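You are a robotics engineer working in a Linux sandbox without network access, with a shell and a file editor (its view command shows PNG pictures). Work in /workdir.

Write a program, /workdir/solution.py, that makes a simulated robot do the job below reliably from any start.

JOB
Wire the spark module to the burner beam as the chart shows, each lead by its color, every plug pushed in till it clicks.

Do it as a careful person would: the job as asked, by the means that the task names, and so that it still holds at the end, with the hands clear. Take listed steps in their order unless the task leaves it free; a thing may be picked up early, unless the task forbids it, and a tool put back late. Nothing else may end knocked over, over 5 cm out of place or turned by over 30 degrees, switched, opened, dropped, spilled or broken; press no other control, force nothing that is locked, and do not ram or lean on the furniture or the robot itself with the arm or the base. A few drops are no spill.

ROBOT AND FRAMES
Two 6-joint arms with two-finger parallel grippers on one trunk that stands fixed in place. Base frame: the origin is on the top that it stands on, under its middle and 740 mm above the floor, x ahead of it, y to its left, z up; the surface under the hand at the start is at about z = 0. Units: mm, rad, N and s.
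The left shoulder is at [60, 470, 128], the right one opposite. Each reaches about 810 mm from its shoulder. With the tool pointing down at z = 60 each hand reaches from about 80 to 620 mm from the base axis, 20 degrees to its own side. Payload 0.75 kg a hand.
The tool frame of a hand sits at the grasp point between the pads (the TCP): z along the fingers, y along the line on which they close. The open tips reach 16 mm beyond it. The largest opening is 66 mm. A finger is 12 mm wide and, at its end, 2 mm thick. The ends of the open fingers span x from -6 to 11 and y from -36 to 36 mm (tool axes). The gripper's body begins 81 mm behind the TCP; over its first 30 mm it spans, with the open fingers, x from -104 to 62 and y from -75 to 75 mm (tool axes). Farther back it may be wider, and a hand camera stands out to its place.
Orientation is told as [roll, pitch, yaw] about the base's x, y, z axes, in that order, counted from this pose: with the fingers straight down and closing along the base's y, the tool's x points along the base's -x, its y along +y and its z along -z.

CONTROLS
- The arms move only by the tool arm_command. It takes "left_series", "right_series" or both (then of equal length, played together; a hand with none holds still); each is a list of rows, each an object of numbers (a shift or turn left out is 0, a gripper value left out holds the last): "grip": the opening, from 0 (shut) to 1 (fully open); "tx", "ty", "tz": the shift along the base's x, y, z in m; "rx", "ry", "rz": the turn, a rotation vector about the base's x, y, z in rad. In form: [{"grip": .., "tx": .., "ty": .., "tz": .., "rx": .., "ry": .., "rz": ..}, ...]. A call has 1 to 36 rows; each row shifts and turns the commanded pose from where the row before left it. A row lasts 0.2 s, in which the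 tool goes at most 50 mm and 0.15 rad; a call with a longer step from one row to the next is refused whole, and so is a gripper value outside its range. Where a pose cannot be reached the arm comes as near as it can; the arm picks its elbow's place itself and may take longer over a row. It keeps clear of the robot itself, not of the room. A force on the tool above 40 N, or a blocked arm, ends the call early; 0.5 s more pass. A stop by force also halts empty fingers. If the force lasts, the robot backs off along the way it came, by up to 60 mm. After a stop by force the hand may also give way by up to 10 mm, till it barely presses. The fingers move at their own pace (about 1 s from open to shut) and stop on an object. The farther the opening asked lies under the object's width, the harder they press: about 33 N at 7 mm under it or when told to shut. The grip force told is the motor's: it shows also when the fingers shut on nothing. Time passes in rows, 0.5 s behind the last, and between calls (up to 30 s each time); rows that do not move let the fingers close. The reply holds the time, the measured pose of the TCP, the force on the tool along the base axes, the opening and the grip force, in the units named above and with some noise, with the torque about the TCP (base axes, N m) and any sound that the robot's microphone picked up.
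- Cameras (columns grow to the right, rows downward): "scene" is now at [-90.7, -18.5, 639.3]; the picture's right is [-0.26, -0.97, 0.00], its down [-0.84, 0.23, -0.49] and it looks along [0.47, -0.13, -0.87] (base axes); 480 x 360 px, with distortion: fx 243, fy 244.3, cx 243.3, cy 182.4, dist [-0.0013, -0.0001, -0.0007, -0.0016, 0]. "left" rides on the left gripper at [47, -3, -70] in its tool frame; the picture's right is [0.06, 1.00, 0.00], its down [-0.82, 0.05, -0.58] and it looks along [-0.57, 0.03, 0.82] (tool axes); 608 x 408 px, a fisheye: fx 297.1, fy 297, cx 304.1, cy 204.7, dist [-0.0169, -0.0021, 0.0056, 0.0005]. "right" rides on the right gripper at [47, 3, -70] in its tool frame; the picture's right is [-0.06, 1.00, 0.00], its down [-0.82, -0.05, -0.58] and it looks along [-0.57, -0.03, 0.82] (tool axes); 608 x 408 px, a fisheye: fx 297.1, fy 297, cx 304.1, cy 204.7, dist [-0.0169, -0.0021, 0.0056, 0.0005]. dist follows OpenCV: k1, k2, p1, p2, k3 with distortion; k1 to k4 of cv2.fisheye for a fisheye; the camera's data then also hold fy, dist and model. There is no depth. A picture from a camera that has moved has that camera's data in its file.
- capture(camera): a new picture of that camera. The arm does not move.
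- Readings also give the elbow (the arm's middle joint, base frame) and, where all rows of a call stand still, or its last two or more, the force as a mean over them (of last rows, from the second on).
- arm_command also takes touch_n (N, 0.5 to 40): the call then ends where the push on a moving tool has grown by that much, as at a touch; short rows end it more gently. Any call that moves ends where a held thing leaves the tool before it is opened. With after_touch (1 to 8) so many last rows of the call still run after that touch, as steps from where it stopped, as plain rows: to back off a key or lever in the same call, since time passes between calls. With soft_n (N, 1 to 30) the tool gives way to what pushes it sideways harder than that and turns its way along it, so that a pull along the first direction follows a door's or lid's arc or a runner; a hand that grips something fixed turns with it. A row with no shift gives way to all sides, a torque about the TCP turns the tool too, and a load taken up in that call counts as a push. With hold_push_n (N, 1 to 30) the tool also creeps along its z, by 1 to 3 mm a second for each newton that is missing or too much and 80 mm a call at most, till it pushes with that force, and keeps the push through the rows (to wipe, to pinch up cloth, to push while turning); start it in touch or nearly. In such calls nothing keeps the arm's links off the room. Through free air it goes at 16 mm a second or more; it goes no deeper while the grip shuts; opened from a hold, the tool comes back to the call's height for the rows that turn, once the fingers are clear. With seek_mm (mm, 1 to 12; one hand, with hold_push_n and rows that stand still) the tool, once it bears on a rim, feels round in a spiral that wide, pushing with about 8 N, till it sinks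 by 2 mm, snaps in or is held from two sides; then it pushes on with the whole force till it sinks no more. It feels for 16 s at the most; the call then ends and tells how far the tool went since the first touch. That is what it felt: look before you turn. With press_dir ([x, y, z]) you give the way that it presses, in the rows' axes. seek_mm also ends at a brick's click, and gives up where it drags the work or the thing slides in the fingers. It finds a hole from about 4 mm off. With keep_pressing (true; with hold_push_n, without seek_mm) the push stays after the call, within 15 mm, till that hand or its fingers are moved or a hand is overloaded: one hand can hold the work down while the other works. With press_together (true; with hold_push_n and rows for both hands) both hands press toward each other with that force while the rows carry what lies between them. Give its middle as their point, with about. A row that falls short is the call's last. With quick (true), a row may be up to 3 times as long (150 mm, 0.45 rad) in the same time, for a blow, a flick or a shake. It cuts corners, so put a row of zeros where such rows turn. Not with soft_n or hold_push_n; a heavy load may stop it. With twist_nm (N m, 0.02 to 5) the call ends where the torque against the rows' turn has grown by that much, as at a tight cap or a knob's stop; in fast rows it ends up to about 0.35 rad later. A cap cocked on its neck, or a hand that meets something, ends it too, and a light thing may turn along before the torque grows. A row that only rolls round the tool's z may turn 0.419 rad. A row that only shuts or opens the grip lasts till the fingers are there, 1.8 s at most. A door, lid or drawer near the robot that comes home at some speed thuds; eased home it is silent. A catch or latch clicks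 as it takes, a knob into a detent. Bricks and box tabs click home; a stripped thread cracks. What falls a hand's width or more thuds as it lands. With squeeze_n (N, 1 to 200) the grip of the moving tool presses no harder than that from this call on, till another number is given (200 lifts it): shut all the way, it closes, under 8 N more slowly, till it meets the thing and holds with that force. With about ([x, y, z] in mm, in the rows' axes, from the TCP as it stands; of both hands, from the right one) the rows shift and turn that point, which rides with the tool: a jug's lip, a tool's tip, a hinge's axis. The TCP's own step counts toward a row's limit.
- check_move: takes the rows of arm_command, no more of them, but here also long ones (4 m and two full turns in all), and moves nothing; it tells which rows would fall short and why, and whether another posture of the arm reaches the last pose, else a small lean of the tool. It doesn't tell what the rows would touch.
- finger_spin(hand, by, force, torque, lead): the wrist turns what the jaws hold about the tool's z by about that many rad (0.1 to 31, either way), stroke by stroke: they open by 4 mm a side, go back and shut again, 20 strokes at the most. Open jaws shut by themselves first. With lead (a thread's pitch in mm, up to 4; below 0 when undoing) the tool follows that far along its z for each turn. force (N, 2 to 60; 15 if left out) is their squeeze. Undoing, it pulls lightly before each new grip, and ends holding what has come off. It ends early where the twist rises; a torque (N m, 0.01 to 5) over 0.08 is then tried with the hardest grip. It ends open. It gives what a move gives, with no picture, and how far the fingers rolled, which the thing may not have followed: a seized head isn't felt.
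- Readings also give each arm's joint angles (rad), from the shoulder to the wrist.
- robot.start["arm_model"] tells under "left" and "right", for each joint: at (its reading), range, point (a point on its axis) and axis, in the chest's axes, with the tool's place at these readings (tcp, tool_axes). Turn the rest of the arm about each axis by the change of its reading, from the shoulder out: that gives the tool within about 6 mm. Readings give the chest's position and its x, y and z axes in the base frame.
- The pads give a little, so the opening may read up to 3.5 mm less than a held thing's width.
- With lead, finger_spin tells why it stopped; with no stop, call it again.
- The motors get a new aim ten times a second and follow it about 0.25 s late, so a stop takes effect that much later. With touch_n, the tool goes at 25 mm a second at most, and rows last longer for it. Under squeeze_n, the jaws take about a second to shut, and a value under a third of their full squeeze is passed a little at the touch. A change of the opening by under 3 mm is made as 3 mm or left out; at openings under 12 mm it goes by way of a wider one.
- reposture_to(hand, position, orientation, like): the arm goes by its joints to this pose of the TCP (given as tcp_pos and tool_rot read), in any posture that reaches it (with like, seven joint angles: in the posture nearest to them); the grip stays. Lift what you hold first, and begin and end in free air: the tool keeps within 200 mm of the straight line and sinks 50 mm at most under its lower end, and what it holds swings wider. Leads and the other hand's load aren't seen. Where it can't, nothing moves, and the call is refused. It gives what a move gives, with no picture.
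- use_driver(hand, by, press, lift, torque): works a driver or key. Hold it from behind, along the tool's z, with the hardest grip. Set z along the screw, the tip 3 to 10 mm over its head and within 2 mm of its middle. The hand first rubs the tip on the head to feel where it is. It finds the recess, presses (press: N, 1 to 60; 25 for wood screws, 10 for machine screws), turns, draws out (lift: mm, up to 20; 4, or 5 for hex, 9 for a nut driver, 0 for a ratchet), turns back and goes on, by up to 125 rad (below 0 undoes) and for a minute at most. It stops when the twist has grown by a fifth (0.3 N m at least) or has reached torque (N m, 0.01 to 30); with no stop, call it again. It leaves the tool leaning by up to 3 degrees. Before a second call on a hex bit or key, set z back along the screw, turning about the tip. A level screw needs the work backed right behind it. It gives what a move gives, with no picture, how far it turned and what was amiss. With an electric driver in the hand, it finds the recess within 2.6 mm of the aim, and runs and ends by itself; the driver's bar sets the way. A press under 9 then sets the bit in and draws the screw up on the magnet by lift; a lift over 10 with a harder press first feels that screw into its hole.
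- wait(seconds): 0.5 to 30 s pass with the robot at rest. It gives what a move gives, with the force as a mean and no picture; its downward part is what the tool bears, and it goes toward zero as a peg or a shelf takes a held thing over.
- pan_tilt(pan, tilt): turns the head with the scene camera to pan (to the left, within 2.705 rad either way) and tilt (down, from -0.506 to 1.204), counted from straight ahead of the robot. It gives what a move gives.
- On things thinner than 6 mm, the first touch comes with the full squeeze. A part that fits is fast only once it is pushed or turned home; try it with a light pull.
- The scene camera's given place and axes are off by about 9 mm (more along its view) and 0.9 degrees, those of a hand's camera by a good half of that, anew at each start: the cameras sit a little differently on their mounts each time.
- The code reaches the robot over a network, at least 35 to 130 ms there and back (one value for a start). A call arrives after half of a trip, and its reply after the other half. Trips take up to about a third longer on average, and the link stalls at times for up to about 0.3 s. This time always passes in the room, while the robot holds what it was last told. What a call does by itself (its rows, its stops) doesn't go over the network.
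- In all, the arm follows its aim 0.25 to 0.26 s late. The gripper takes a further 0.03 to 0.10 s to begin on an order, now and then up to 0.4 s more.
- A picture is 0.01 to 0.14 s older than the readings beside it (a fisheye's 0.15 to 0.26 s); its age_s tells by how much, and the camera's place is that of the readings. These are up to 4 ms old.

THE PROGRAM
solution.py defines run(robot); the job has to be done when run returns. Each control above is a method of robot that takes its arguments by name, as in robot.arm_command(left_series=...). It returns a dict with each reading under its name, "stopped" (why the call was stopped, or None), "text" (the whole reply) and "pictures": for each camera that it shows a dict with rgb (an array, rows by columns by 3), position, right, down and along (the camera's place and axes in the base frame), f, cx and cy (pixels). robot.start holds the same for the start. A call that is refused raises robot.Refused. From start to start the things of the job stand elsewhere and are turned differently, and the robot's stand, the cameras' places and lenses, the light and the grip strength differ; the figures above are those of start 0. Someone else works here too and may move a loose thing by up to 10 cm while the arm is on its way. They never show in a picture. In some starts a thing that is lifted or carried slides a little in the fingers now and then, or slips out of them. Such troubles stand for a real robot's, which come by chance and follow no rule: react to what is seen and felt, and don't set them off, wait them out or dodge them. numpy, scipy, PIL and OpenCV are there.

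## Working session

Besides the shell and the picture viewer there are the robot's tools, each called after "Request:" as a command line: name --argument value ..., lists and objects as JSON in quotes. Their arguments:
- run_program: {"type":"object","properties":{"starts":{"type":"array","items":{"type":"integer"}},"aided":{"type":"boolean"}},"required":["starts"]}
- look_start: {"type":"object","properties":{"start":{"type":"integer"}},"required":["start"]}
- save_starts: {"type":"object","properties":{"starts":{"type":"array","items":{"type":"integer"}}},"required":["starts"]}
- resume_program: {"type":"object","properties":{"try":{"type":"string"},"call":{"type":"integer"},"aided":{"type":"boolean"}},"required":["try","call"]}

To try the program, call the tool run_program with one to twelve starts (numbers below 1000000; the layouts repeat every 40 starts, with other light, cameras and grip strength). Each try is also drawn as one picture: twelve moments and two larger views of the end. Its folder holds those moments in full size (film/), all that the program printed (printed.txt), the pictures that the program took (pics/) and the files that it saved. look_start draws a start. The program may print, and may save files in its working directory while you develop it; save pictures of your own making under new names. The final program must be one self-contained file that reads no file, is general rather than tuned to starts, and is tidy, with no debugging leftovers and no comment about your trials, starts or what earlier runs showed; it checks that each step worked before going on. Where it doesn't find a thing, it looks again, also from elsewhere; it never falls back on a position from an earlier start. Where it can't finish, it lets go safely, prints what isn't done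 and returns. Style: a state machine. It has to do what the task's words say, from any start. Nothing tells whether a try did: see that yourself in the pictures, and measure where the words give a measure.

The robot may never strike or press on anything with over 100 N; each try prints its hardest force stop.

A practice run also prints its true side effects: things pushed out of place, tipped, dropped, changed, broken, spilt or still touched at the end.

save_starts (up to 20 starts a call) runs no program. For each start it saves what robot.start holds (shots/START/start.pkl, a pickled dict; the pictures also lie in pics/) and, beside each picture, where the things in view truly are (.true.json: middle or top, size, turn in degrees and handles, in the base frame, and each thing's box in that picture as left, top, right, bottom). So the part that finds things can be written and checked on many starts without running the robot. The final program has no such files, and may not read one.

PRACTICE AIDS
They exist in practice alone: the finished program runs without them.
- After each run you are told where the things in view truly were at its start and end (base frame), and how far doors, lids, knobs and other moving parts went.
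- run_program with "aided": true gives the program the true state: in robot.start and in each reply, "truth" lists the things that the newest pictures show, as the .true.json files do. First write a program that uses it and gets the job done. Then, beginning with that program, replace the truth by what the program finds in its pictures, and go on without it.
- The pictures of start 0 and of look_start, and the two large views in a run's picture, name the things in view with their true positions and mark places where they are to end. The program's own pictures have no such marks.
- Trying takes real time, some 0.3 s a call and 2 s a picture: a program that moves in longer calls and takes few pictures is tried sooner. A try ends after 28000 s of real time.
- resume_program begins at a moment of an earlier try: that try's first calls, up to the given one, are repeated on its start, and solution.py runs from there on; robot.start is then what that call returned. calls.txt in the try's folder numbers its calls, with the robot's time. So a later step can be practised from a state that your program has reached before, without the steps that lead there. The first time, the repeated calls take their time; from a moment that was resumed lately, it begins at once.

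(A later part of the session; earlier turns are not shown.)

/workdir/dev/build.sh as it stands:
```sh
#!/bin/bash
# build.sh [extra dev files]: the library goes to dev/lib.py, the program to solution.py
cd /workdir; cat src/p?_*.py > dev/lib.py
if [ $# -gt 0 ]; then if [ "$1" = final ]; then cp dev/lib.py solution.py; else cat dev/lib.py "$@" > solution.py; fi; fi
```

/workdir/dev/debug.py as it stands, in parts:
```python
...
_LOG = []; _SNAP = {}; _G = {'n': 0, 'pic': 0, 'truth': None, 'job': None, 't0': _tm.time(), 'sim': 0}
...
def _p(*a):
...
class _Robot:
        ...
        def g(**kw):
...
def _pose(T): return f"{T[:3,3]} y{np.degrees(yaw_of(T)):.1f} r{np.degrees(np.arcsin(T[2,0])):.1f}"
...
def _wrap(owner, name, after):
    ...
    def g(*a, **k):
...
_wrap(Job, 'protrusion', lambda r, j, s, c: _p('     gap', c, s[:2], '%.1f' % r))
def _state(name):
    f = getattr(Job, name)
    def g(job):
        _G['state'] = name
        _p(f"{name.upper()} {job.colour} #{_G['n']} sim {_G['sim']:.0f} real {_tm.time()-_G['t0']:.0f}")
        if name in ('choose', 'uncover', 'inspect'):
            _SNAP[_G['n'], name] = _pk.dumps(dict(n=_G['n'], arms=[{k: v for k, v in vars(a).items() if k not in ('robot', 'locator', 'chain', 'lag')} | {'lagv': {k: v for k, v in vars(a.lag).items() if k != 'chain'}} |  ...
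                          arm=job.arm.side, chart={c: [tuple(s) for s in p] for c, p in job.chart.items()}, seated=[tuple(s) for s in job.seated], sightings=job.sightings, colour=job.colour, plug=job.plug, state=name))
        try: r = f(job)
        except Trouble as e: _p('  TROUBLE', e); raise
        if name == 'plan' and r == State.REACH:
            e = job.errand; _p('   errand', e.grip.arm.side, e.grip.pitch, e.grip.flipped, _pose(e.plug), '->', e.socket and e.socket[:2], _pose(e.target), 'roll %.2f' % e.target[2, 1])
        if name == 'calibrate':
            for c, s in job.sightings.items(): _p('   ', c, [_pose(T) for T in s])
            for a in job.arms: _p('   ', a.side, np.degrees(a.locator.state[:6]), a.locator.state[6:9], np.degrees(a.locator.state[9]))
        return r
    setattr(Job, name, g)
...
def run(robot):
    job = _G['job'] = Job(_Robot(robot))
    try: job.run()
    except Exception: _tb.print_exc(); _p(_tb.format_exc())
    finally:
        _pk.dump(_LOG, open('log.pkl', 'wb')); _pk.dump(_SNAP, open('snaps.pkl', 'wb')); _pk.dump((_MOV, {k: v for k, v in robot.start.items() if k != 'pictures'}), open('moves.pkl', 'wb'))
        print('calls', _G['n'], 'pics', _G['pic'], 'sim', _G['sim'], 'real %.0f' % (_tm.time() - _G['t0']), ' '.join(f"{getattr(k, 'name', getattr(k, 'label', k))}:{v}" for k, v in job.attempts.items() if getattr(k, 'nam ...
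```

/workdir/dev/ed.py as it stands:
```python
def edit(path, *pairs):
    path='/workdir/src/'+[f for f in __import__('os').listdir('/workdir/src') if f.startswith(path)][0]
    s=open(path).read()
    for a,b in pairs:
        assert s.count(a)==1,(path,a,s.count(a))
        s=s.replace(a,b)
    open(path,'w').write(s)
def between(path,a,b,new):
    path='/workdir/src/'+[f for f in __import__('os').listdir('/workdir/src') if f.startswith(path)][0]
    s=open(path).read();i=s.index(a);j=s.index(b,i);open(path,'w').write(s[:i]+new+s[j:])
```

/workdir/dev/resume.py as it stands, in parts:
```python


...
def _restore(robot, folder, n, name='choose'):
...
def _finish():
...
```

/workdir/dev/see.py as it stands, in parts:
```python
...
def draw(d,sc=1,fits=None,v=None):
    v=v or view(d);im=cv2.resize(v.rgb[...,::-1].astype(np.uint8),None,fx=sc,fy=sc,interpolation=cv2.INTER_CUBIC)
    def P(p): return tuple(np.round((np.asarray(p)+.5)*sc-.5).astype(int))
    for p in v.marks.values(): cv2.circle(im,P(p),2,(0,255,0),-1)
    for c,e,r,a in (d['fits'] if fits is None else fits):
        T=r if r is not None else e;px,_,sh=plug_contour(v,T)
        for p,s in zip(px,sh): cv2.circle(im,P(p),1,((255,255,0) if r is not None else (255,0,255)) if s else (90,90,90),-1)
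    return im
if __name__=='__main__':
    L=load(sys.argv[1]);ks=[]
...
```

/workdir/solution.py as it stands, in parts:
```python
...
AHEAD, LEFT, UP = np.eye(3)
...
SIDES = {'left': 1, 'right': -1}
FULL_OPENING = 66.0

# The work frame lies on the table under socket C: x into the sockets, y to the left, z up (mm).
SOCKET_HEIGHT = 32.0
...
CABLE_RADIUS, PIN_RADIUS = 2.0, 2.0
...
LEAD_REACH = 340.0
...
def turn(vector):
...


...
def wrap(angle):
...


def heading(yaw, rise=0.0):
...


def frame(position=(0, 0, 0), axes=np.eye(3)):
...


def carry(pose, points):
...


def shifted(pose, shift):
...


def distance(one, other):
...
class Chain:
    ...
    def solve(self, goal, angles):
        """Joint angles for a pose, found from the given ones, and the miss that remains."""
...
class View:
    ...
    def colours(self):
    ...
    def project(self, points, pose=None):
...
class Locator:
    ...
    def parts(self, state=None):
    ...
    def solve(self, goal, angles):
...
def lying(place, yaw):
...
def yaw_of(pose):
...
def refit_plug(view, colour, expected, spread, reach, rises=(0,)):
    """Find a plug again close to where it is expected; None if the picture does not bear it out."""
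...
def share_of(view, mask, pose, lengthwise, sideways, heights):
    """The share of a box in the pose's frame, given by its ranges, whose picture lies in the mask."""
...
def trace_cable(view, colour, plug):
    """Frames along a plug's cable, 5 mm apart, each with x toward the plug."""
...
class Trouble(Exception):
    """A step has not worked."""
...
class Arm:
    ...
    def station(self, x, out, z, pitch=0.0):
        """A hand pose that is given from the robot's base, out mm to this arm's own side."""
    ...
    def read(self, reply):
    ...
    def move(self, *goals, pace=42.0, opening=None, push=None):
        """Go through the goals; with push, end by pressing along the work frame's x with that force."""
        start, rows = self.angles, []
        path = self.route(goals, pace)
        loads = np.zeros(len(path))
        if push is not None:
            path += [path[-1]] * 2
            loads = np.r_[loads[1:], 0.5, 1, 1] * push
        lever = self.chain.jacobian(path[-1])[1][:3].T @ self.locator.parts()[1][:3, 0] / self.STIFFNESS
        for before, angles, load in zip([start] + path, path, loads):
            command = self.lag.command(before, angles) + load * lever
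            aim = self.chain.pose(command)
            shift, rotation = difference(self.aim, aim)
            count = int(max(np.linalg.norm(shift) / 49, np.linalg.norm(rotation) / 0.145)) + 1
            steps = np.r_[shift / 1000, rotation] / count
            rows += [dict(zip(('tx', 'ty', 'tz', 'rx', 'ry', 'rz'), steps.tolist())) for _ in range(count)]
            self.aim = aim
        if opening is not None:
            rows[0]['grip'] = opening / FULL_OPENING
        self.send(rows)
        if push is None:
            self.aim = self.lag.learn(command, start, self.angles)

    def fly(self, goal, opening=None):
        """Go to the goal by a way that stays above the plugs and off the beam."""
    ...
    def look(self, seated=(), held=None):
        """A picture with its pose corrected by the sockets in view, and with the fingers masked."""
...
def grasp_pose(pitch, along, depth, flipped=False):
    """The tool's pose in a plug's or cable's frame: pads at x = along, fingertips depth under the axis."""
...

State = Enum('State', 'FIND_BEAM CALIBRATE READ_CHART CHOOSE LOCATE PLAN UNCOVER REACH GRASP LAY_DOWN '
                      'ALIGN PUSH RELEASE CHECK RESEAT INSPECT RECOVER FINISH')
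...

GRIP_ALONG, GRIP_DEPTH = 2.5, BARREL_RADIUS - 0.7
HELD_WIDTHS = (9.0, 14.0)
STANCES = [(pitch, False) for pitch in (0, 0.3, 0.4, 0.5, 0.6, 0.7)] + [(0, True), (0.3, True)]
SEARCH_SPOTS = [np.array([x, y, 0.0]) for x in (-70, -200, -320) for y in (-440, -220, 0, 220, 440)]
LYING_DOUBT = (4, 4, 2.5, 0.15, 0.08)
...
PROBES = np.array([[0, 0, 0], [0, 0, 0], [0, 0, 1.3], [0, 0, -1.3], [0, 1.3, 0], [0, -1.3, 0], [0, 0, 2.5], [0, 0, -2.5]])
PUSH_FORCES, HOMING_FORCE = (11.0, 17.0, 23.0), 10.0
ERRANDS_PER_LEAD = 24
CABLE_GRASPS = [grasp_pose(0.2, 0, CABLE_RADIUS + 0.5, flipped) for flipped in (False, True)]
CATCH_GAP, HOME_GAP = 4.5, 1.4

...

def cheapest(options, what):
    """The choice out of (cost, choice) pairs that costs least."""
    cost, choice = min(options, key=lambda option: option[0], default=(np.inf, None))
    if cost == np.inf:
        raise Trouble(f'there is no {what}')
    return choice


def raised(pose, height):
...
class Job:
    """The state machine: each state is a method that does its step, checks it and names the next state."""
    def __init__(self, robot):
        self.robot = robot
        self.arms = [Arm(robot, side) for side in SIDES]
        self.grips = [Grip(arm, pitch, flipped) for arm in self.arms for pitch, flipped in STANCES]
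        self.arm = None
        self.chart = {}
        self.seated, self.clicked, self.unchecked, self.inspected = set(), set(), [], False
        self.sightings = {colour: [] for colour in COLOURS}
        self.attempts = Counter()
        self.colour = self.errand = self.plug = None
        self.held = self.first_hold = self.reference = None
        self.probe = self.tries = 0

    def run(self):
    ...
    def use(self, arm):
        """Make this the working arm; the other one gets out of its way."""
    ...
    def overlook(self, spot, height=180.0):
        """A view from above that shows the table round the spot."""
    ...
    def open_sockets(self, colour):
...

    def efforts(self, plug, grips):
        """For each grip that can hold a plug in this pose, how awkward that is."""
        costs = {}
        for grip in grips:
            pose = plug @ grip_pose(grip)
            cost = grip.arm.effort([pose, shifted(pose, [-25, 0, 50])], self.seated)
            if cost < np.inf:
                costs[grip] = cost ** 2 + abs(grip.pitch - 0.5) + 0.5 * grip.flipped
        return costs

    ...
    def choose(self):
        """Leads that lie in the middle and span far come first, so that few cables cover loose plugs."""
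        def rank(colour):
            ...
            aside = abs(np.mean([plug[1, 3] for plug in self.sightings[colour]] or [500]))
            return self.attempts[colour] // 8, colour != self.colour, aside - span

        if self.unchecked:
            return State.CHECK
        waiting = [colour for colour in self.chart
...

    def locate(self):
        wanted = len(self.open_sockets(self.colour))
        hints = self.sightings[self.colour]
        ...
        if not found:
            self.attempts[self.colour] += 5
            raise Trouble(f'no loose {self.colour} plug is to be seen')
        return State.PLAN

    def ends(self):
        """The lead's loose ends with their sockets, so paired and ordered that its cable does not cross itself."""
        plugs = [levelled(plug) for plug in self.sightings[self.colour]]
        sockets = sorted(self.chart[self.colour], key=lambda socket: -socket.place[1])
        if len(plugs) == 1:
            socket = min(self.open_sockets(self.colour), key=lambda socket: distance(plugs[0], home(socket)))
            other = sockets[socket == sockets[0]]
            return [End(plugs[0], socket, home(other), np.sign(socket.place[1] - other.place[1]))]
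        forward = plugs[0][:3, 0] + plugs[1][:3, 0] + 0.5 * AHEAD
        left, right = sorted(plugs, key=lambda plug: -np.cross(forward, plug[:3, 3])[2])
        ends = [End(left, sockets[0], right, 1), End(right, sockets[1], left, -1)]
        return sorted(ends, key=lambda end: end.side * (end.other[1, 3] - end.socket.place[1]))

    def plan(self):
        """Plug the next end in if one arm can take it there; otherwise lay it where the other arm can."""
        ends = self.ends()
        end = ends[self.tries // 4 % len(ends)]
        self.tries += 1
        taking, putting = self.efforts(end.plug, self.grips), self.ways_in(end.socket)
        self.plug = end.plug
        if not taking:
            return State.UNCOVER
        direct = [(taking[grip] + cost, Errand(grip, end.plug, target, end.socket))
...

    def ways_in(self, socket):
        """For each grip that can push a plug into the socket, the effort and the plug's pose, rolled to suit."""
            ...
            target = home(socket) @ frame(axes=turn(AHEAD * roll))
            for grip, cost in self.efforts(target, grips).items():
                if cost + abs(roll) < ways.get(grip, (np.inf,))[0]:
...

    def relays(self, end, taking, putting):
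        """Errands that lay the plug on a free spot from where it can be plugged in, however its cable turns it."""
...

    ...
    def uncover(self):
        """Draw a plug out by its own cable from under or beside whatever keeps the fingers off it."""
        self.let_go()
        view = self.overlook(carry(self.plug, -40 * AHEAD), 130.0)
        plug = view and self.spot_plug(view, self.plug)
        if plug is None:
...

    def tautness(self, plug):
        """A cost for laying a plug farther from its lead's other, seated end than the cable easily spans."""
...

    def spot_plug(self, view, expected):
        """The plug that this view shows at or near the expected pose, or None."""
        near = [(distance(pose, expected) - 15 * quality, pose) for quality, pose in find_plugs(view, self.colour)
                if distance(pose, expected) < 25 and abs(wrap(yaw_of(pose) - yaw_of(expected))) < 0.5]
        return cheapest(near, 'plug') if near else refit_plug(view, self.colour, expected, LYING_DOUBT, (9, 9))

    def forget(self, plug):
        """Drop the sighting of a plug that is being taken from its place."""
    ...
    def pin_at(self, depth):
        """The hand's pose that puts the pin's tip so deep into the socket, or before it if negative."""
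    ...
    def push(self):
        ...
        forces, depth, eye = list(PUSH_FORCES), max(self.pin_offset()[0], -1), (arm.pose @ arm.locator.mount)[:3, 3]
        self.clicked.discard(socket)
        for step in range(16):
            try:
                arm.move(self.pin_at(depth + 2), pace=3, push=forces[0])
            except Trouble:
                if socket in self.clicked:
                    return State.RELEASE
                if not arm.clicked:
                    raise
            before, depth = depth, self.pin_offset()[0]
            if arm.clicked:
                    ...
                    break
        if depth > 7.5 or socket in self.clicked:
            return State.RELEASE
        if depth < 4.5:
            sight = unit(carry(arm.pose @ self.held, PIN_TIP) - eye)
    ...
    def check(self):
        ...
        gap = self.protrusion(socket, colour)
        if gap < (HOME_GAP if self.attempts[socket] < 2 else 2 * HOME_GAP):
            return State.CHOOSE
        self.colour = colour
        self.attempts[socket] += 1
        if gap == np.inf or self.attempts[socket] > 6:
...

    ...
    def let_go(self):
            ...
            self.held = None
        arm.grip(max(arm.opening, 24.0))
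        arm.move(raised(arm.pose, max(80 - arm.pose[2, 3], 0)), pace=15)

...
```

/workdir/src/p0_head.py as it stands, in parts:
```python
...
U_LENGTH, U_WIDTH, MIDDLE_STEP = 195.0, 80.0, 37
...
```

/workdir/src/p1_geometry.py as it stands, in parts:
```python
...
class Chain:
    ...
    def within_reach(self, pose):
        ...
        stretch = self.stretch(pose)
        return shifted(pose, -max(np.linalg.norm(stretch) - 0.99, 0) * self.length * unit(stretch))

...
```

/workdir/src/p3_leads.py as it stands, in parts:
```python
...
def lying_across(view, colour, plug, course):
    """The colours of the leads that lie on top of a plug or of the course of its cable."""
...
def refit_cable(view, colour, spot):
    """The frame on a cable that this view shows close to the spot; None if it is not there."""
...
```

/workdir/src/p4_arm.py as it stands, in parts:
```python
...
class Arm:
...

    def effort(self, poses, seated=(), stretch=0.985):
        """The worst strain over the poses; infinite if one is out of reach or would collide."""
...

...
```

```bash
cd /workdir/dev; python - <<'E'
from ed import *
edit('p4',
("""        loads = np.zeros(len(path))
        if push is not None:
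            path += [path[-1]] * 2
            loads = np.r_[loads[1:], 0.5, 1, 1] * push
        lever = self.chain.jacobian(path[-1])[1][:3].T @ self.locator.parts()[1][:3, 0] / self.STIFFNESS
        for before, angles, load in zip([start] + path, path, loads):
""","""        befores, loads = [start] + path, np.zeros(len(path))
        jacobian, forward = self.chain.jacobian(path[-1])[1], np.r_[self.locator.parts()[1][:3, 0], 0, 0, 0]
        if push is not None:
            path += [path[-1]] * 2
            befores = np.array(path) - (path[-1] - start + np.linalg.solve(jacobian, 5 * forward))
            loads = np.r_[loads[1:], 0.5, 1, 1] * push
        lever = jacobian.T @ forward / self.STIFFNESS
        for before, angles, load in zip(befores, path, loads):
"""))
between('p5',"State = Enum","GRIP_ALONG,",
"""State = Enum('State', 'FIND_BEAM CALIBRATE READ_CHART CHOOSE LOCATE SURVEY SHIFT PLAN UNCOVER REACH GRASP '
                      'LAY_DOWN ALIGN PUSH RELEASE CHECK RESEAT INSPECT RECOVER FINISH')
Grip = namedtuple('Grip', 'arm pitch flipped')
End = namedtuple('End', 'plug socket other side')
Errand = namedtuple('Errand', 'grip plug target socket')
Pinch = namedtuple('Pinch', 'grip spot step')
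Haul = namedtuple('Haul', 'pinch path target')

""")
edit('p5',
("HELD_WIDTHS = (9.0, 14.0)\n","HELD_WIDTHS, PINCHED_WIDTHS = (9.0, 14.0), (0.8, 4.5)\nEASY_STRETCH, HANGING_HEIGHT = 0.96, 252.0\n"),
("PUSH_FORCES, HOMING_FORCE = (11.0, 17.0, 23.0), 10.0","PUSH_FORCES, HOMING_FORCE = (11.0, 17.0, 23.0, 0.0, 23.0), 10.0"),
("CABLE_GRASPS = [grasp_pose(0.2, 0, CABLE_RADIUS + 0.5, flipped) for flipped in (False, True)]\n",""),
("""def cheapest(options, what):""",'''def pinch_pose(grip):
    return grasp_pose(grip.pitch, 0, CABLE_RADIUS + 1.2, grip.flipped)


def cheapest(options, what):'''),
("""        self.attempts = Counter()
        self.colour = self.errand = self.plug = None
""","""        self.under = {}
        self.attempts = Counter()
        self.colour = self.errand = self.haul = self.plug = None
"""),
("        self.probe = self.tries = 0\n","        self.probe = self.tries = self.setbacks = 0\n"),
("""    def efforts(self, plug, grips):
""","""    def pinching(self):
        return PINCHED_WIDTHS[0] < self.arm.opening < PINCHED_WIDTHS[1]

    def efforts(self, plug, grips, stretch=EASY_STRETCH):
"""),
("[pose, shifted(pose, [-25, 0, 50])], self.seated)","[pose, shifted(pose, [-25, 0, 50])], self.seated, stretch)"),
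("self.efforts(target, grips).items()","self.efforts(target, grips, FULL_STRETCH).items()"),
("""            return self.attempts[colour] // 8, colour != self.colour, aside - span

""","""            return self.attempts[colour] // 8, self.buried(colour), colour != self.colour, aside - span

        self.setbacks = 0
"""),
('''        """Leads that lie in the middle and span far come first, so that few cables cover loose plugs."""''',
 '''        """Leads that lie on top come first; of these, those in the middle that span far."""'''),
("""    def locate(self):
""","""    def buried(self, colour):
        return any(self.open_sockets(other) for other in self.under.get(colour, ()))

    def locate(self):
"""),
("""            self.attempts[self.colour] += 5
            raise Trouble(f'no loose {self.colour} plug is to be seen')
        return State.PLAN
""",'''            self.attempts[self.colour] += 5
            self.unchecked += self.open_sockets(self.colour)
            self.seated.update(self.unchecked)
            raise Trouble(f'no loose {self.colour} plug is to be seen')
        return State.SURVEY if wanted == 2 else State.PLAN

    def survey(self):
        """See what lies across a loose lead: plugged in from under another one, it would link with that."""
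        colour, sightings = self.colour, self.sightings[self.colour]
        view = self.overlook(np.mean([carry(plug, -90 * AHEAD) for plug in sightings], 0), 220.0)
        if view is None:
            return State.PLAN
        plugs = [self.spot_plug(view, plug, otherwise=plug) for plug in sightings]
        courses = [trace_cable(view, colour, plug) for plug in plugs]
        over = {other for plug, course in zip(plugs, courses) for other in lying_across(view, colour, plug, course)}
        self.under[colour] = () if colour in self.under else over
        if self.buried(colour):
            return State.CHOOSE
        shifts_allowed = 4 if over else 0 if all(map(self.direct, self.ends())) else 2
        if self.attempts[colour, State.SHIFT] >= shifts_allowed:
            return State.PLAN
        self.attempts[colour, State.SHIFT] += 1
        pinches = [pinch for course in courses for pinch in self.pinches(view, course, MIDDLE_STEP, HANGING_HEIGHT)]
        self.haul = cheapest(self.hauls(pinches, plugs), f'way to shift the {colour} lead')
        return State.SHIFT
'''))
between('p5',"        taking, putting = self.efforts(end.plug","    def ways_in",
'''        taking = self.efforts(end.plug, self.grips)
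        self.plug = end.plug
        if not taking:
            return State.UNCOVER
        self.errand = cheapest(self.direct(end) or self.relays(end, taking), 'spot to hand the plug over')
        return State.REACH

    def direct(self, end):
        """Errands that take a plug straight to its socket."""
        putting = self.ways_in(end.socket)
        return [(cost + putting[grip][0], Errand(grip, end.plug, putting[grip][1], end.socket))
                for grip, cost in self.efforts(end.plug, putting).items()]

''')
between('p5',"    def relays","    def tautness",
'''    def putters(self, socket):
        ways = self.ways_in(socket)
        return sorted(ways, key=lambda grip: ways[grip][0])[:3]

    def onward(self, spot, putters):
        """How awkward it will be to take a plug up from the spot, however its cable turns it."""
        return max(min(self.efforts(spot @ frame(axes=turn(UP * swing)), putters).values(), default=np.inf)
                   for swing in (-0.45, 0.45))

    def spots(self, start, yaws, sides):
        """Spots in the middle of the table for plugs that lie so far to the sides, each with its cost."""
        middle = self.arm.station(0, 0, 0)[1, 3]
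        view = self.overlook(np.array([-190, middle + np.clip(start[1, 3] - middle, -40, 40), 0]), 200.0)
        if view is None:
            return []
        taken = view.colours.foreign(self.colour) | ~view.colours.table | (view.open == 0)

        def crowding(plug):
            return (8 * share_of(view, taken, plug, (-30, 25), (-20, 20), [2])
                    + 4 * share_of(view, taken, plug, (-60, 45), (-45, 45), [2]))

        spots = [lying((x, middle + y), yaw) for x in range(-290, -60, 20) for y in range(-200, 201, 20) for yaw in yaws]
        return [(sum(crowding(spot @ frame(side * LEFT)) for side in sides)
                 + distance(spot, start) / 300 + 0.3 * abs(yaw_of(spot)), spot) for spot in spots]

    def relays(self, end, taking):
        """Errands that lay a plug on a free spot from where it can be plugged in."""
        def bending(spot):
            away = spot[:3, 3] - carry(end.other, -150 * AHEAD)
            return (0.4 * abs(wrap(yaw_of(spot) - np.arctan2(away[1], away[0])))
                    + max(70 - end.side * (spot[1, 3] - end.other[1, 3]), 0) / 70)

        spots = [(cost + bending(spot), spot) for cost, spot in self.spots(end.plug, (0, 0.6, -0.6, 1.3, -1.3), [0])
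                 if distance(spot, end.plug) > 40 and distance(spot, end.other) < LEAD_REACH]
        putters, takers = self.putters(end.socket), sorted(taking, key=taking.get)[:3]
        options = []
        for cost, spot in sorted(spots, key=lambda option: option[0]):
            cost += self.onward(spot, putters) if len(options) < 60 else np.inf
            if cost < np.inf:
                options += [(cost + taking[grip] + effort, Errand(grip, end.plug, spot, None))
                            for grip, effort in self.efforts(spot, takers).items()]
        return options

    def pinches(self, view, course, liked, lift):
        """Ways to take a cable near the liked step of its course, clear of other leads, and lift it."""
        foreign, options = view.colours.foreign(self.colour), []
        for step, spot in enumerate(course):
            if step and step - liked in range(-12, 13, 2):
                cost = abs(step - liked) / 10 + 20 * share_of(view, foreign, spot, (-14, 14), (-17, 17), [0])
                for grip in [Grip(arm, pitch, flipped) for arm in self.arms for pitch in (0.2, 0.55) for flipped in (0, 1)]:
                    pose = spot @ pinch_pose(grip)
                    effort = grip.arm.effort([pose, raised(pose, lift)], self.seated) ** 2
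                    options.append((cost + effort + grip.pitch / 2, Pinch(grip, spot, step)))
        return [option for option in options if option[0] < np.inf]

    def hauls(self, pinches, plugs):
        """Ways to carry a lead, hanging from its middle, to a free spot and lay it out there."""
        best = cheapest(pinches, f'hold on the {self.colour} cable')
        front = np.mean([plug[:3, 3] for plug in plugs], 0)
        lead = lying(front, np.arctan2(*(front - best.spot[:3, 3])[1::-1]))
        height = HANGING_HEIGHT + 5 * abs(best.step - MIDDLE_STEP)
        sides = U_WIDTH / 2, -U_WIDTH / 2
        putters = [self.putters(socket) for socket in sorted(self.chart[self.colour], key=lambda socket: -socket.place[1])]
        options = []
        for cost, spot in sorted(self.spots(lead, (0, 0.4, -0.4), sides), key=lambda option: option[0]):
            hauls = []
            for pinching, pinch in pinches if spot[0, 3] < -100 and len(options) < 150 else ():
                if pinch.spot is best.spot:
                    pose = pinch.spot @ pinch_pose(pinch.grip)
                    axes = (spot @ inv(lead) @ pose)[:3, :3]
                    path = [raised(pose, height)] + [frame(carry(spot, [x, 0, z]), axes) for x, z in
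                                                     ((25, height + 7), (25, U_LENGTH + 30), (-U_LENGTH, 12))]
                    hauls.append((pinching + pinch.grip.arm.effort(path[1:], self.seated) ** 2, Haul(pinch, path, spot)))
            hauls = [haul for haul in hauls if haul[0] < np.inf]
            if hauls:
                cost += sum(min(self.onward(spot @ frame(side * LEFT), grips), 3) for side, grips in zip(sides, putters))
                options += [(cost + effort, haul) for effort, haul in hauls]
        return options

    # ------------------------------------------------------------ picking up and laying down

    def take_cable(self, pinch):
        """Close the fingers on the cable, and make sure that they hold it and no other."""
        arm = pinch.grip.arm
        self.use(arm)
        arm.fly(raised(pinch.spot @ pinch_pose(pinch.grip), 45), opening=26.0)
        spot = refit_cable(arm.look(self.seated), self.colour, pinch.spot)
        if spot is None:
            raise Trouble(f'the {self.colour} cable is no longer where it was')
        for deeper in (0, 2.5):
            if not self.pinching():
                arm.grip(26.0)
                arm.move(raised(spot @ pinch_pose(pinch.grip), -deeper), pace=12)
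                arm.grip(0)
        found = refit_cable(arm.look(self.seated), self.colour, spot) if self.pinching() else None
        if found is None or distance(found, spot) > 12:
            raise Trouble(f'the fingers have not closed on the {self.colour} cable alone')
        return arm.pose

    def shift(self):
        """Lift a whole lead out from under the others and lay it where both its plugs are easy to take."""
        self.take_cable(self.haul.pinch)
        self.arm.move(self.haul.path[0], pace=12)
        if not self.pinching():
            raise Trouble(f'the {self.colour} lead has slipped out of the fingers')
        self.sightings[self.colour] = [self.haul.target @ frame(side * U_WIDTH / 2 * LEFT) for side in (1, -1)]
        self.arm.move(*self.haul.path[1:], pace=15)
        self.let_go()
        return State.CHOOSE

    def uncover(self):
        """Draw a plug out by its own cable from under or beside whatever keeps the fingers off it."""
        self.let_go()
        view = self.overlook(carry(self.plug, -40 * AHEAD), 130.0)
        plug = view and self.spot_plug(view, self.plug)
        if plug is None:
            raise Trouble(f'the {self.colour} plug is not to be made out')
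        taken = view.colours.foreign(self.colour) | ~view.colours.table | (view.open == 0)
        pinches = self.pinches(view, trace_cable(view, self.colour, plug), (2, 2, 8, 14)[self.tries % 4], 45)
        pinch = cheapest(pinches, f'hold on the {self.colour} cable')
        pose = pinch.spot @ pinch_pose(pinch.grip)
        shifts = [-length * heading(yaw_of(plug) + aside) for length in (50, 75, 100) for aside in np.linspace(-1.2, 1.2, 7)]
        shift = cheapest([(pinch.grip.arm.effort([shifted(pose, shift)], self.seated) + np.linalg.norm(shift) / 300
                           + 10 * share_of(view, taken, shifted(plug, shift), (-25, 25), (-22, 22), [-4])
                           + self.tautness(shifted(plug, shift)), shift)
                          for shift in shifts], f'room for the {self.colour} plug')
        pose = self.take_cable(pinch)
        self.forget(plug)
        self.sightings[self.colour].append(shifted(plug, shift))
        drawn = shifted(pose, 6 * UP - 35 * plug[:3, 0])
        self.arm.move(drawn, raised(shifted(pose, 0.8 * shift), 25), raised(shifted(pose, shift), 4), pace=12)
        self.let_go()
        return State.CHOOSE

''')
edit('p5',
('''    def spot_plug(self, view, expected):
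        """The plug that this view shows at or near the expected pose, or None."""''','''    def spot_plug(self, view, expected, otherwise=None):
        """The plug that this view shows at or near the expected pose."""'''),
("""        return cheapest(near, 'plug') if near else refit_plug(view, self.colour, expected, LYING_DOUBT, (9, 9))
""","""        plug = cheapest(near, 'plug') if near else refit_plug(view, self.colour, expected, LYING_DOUBT, (9, 9))
        return otherwise if plug is None else plug
"""),
("""        self.clicked.discard(socket)
        for step in range(16):
            try:
                arm.move(self.pin_at(depth + 2), pace=3, push=forces[0])
""","""        for step in range(20):
            try:
                arm.move(self.pin_at(depth + 2) if forces[0] else arm.pose, pace=3, push=forces[0])
"""),
("""        if depth > 7.5 or socket in self.clicked:
            return State.RELEASE
""","""        if socket in self.clicked:
            return State.RELEASE
        if depth > 7.5:
            raise Trouble(f'the {self.colour} plug does not click')
"""),
("""        if gap < (HOME_GAP if self.attempts[socket] < 2 else 2 * HOME_GAP):
            return State.CHOOSE
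        self.colour = colour
""","""        if gap < HOME_GAP * (0.3 if socket not in self.clicked else 1 if self.attempts[socket] < 2 else 2):
            return State.CHOOSE
        if gap > 2 * HOME_GAP:
            self.clicked.discard(socket)
        self.colour = colour
"""),
("""        self.let_go()
        return State.CHOOSE if self.chart else State.FIND_BEAM
""","""        self.setbacks += 1
        if self.setbacks > 3:
            self.held = None
        self.let_go()
        return State.CHOOSE if self.chart else State.FIND_BEAM
"""),
("""        arm.grip(max(arm.opening, 24.0))
        arm.move(raised(arm.pose, max(80""","""        if self.pinching() and arm.pose[2, 3] > 45 and self.setbacks < 3:
            arm.move(frame([min(arm.pose[0, 3], -150), arm.pose[1, 3], 30], arm.pose[:3, :3]), pace=12)
        arm.grip(max(arm.opening, 24.0))
        arm.move(raised(arm.pose, max(80"""),
("EASY_STRETCH, HANGING_HEIGHT = 0.96, 252.0\n","HANGING_HEIGHT = 252.0\n"))
edit('p0',("FULL_OPENING = 66.0\n","FULL_OPENING = 66.0\nEASY_STRETCH, FULL_STRETCH = 0.96, 0.985\n"))
edit('p4',("stretch=0.985","stretch=FULL_STRETCH"))
edit('p1',("- 0.99, 0)","- FULL_STRETCH - 0.005, 0)"))
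s=open('debug.py').read()
s=s.replace("def _state(name):","""_wrap(globals(), 'lying_across', lambda r, v, c, p, course: (_p('     across', c, r, 'steps', len(course)), _LOG[-1].setdefault('courses', []).append(course)))
_wrap(globals(), 'refit_cable', lambda r, v, c, s: _p('     cable', c, 'NONE' if r is None else _pose(r) + f" d {(inv(s) @ r)[:3,3]}"))
def _state(name):""")
s=s.replace("        if name == 'calibrate':\n            for c","""        if name == 'survey' and r == State.SHIFT:
            h = job.haul; g = h.pinch.grip; _p('   errand haul', job.colour, g.arm.side, g.pitch, g.flipped, h.pinch.step, _pose(h.pinch.spot), '->', _pose(h.target))
        if name == 'calibrate':
            for c""")
s=s.replace("'UNCOVER', 'RECOVER'","'SHIFT', 'UNCOVER', 'RECOVER'").replace("for k, v in job.attempts.items() if","for k, v in job.attempts.items() if type(k) is not tuple and")
s=s.replace("sightings=job.sightings,","sightings=job.sightings, under=job.under,")
open('debug.py','w').write(s)
s=open('see.py').read()
s=s.replace("    return im\n","    for course in d.get('courses',[]):\n        for T in course: cv2.circle(im,P(v.project(T[:3,3])),1,(255,0,255),-1)\n    return im\n")
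open('see.py','w').write(s)
E
cat > x2.py <<'E'

def run(robot):
    job = _restore(robot, '/workdir/runs/016_start8', 148)
    _read = Job.find_beam
    Job.find_beam = lambda job: State.CHOOSE
    try: job.run()
    except Exception: _p(_tb.format_exc())
    _finish()
E
cd /workdir; dev/build.sh dev/debug.py dev/resume.py dev/x2.py; python -c "import ast;ast.parse(open('solution.py').read())"
```

```text
(no output)
```

Request:
resume_program --try "016_start8" --call 148 --aided true

```text
start 8: the program ran to its end; ended at 1168 s after 379 calls; force stops 1, the hardest at 40 N; side effects: none; picture: runs/018_start8/film.png
truly, at the start (base frame, mm): red lead middle [264.0, 58.0, 4.0]; red plug middle [380.0, 101.0, 6.0], turned -85.0 degrees; red plug middle [382.0, 21.0, 6.0], turned -90.0 degrees; yellow lead middle [220.0, -210.0, 3.0]; yellow plug middle [339.0, -176.0, 7.0], turned -93.0 degrees; yellow plug middle [335.0, -256.0, 7.0], turned -93.0 degrees; blue lead middle [294.0, 102.0, 4.0]; blue plug middle [410.0, 143.0, 7.0], turned -90.0 degrees; blue plug middle [411.0, 62.0, 7.0], turned -88.0 degrees; white lead middle [311.0, -81.0, 3.0]; white plug middle [428.0, -43.0, 7.0], turned -91.0 degrees; white plug middle [427.0, -123.0, 7.0], turned -91.0 degrees; green lead middle [360.0, 183.0, 3.0]; green plug middle [441.0, 280.0, 7.0], turned -59.0 degrees; green plug middle [479.0, 208.0, 7.0], turned -58.0 degrees
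truly, at the end (base frame, mm): red lead middle [388.0, 196.0, 16.0]; red plug middle [509.0, 295.0, 32.0], turned -90.0 degrees; red plug middle [477.0, 84.0, 32.0], turned -90.0 degrees; yellow lead middle [424.0, 108.0, 34.0]; yellow plug middle [509.0, 215.0, 32.0], turned -89.0 degrees; yellow plug middle [477.0, 118.0, 32.0], turned -90.0 degrees; blue lead middle [382.0, -69.0, 14.0]; blue plug middle [477.0, 16.0, 32.0], turned -90.0 degrees; blue plug middle [509.0, -135.0, 32.0], turned -90.0 degrees; white lead middle [397.0, -84.0, 14.0]; white plug middle [477.0, 50.0, 32.0], turned -90.0 degrees; white plug middle [509.0, -205.0, 32.0], turned -90.0 degrees; green lead middle [393.0, -5.0, 18.0]; green plug middle [477.0, -18.0, 32.0], turned -90.0 degrees; green plug middle [509.0, -70.0, 32.0], turned -90.0 degrees
SHIFT: the right arm was stopped: stopped in row 1 (right hand): the force on the tool passed its limit at 40 N (the readings are from after the stop); the commanded pose is now the measured one
SHIFT: the fingers have not closed on the green cable alone
SHIFT: the fingers have not closed on the green cable alone
SHIFT: the fingers have not closed on the green cable alone
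SHIFT: the fingers have not closed on the green cable alone
All leads are plugged in as the chart shows.
```

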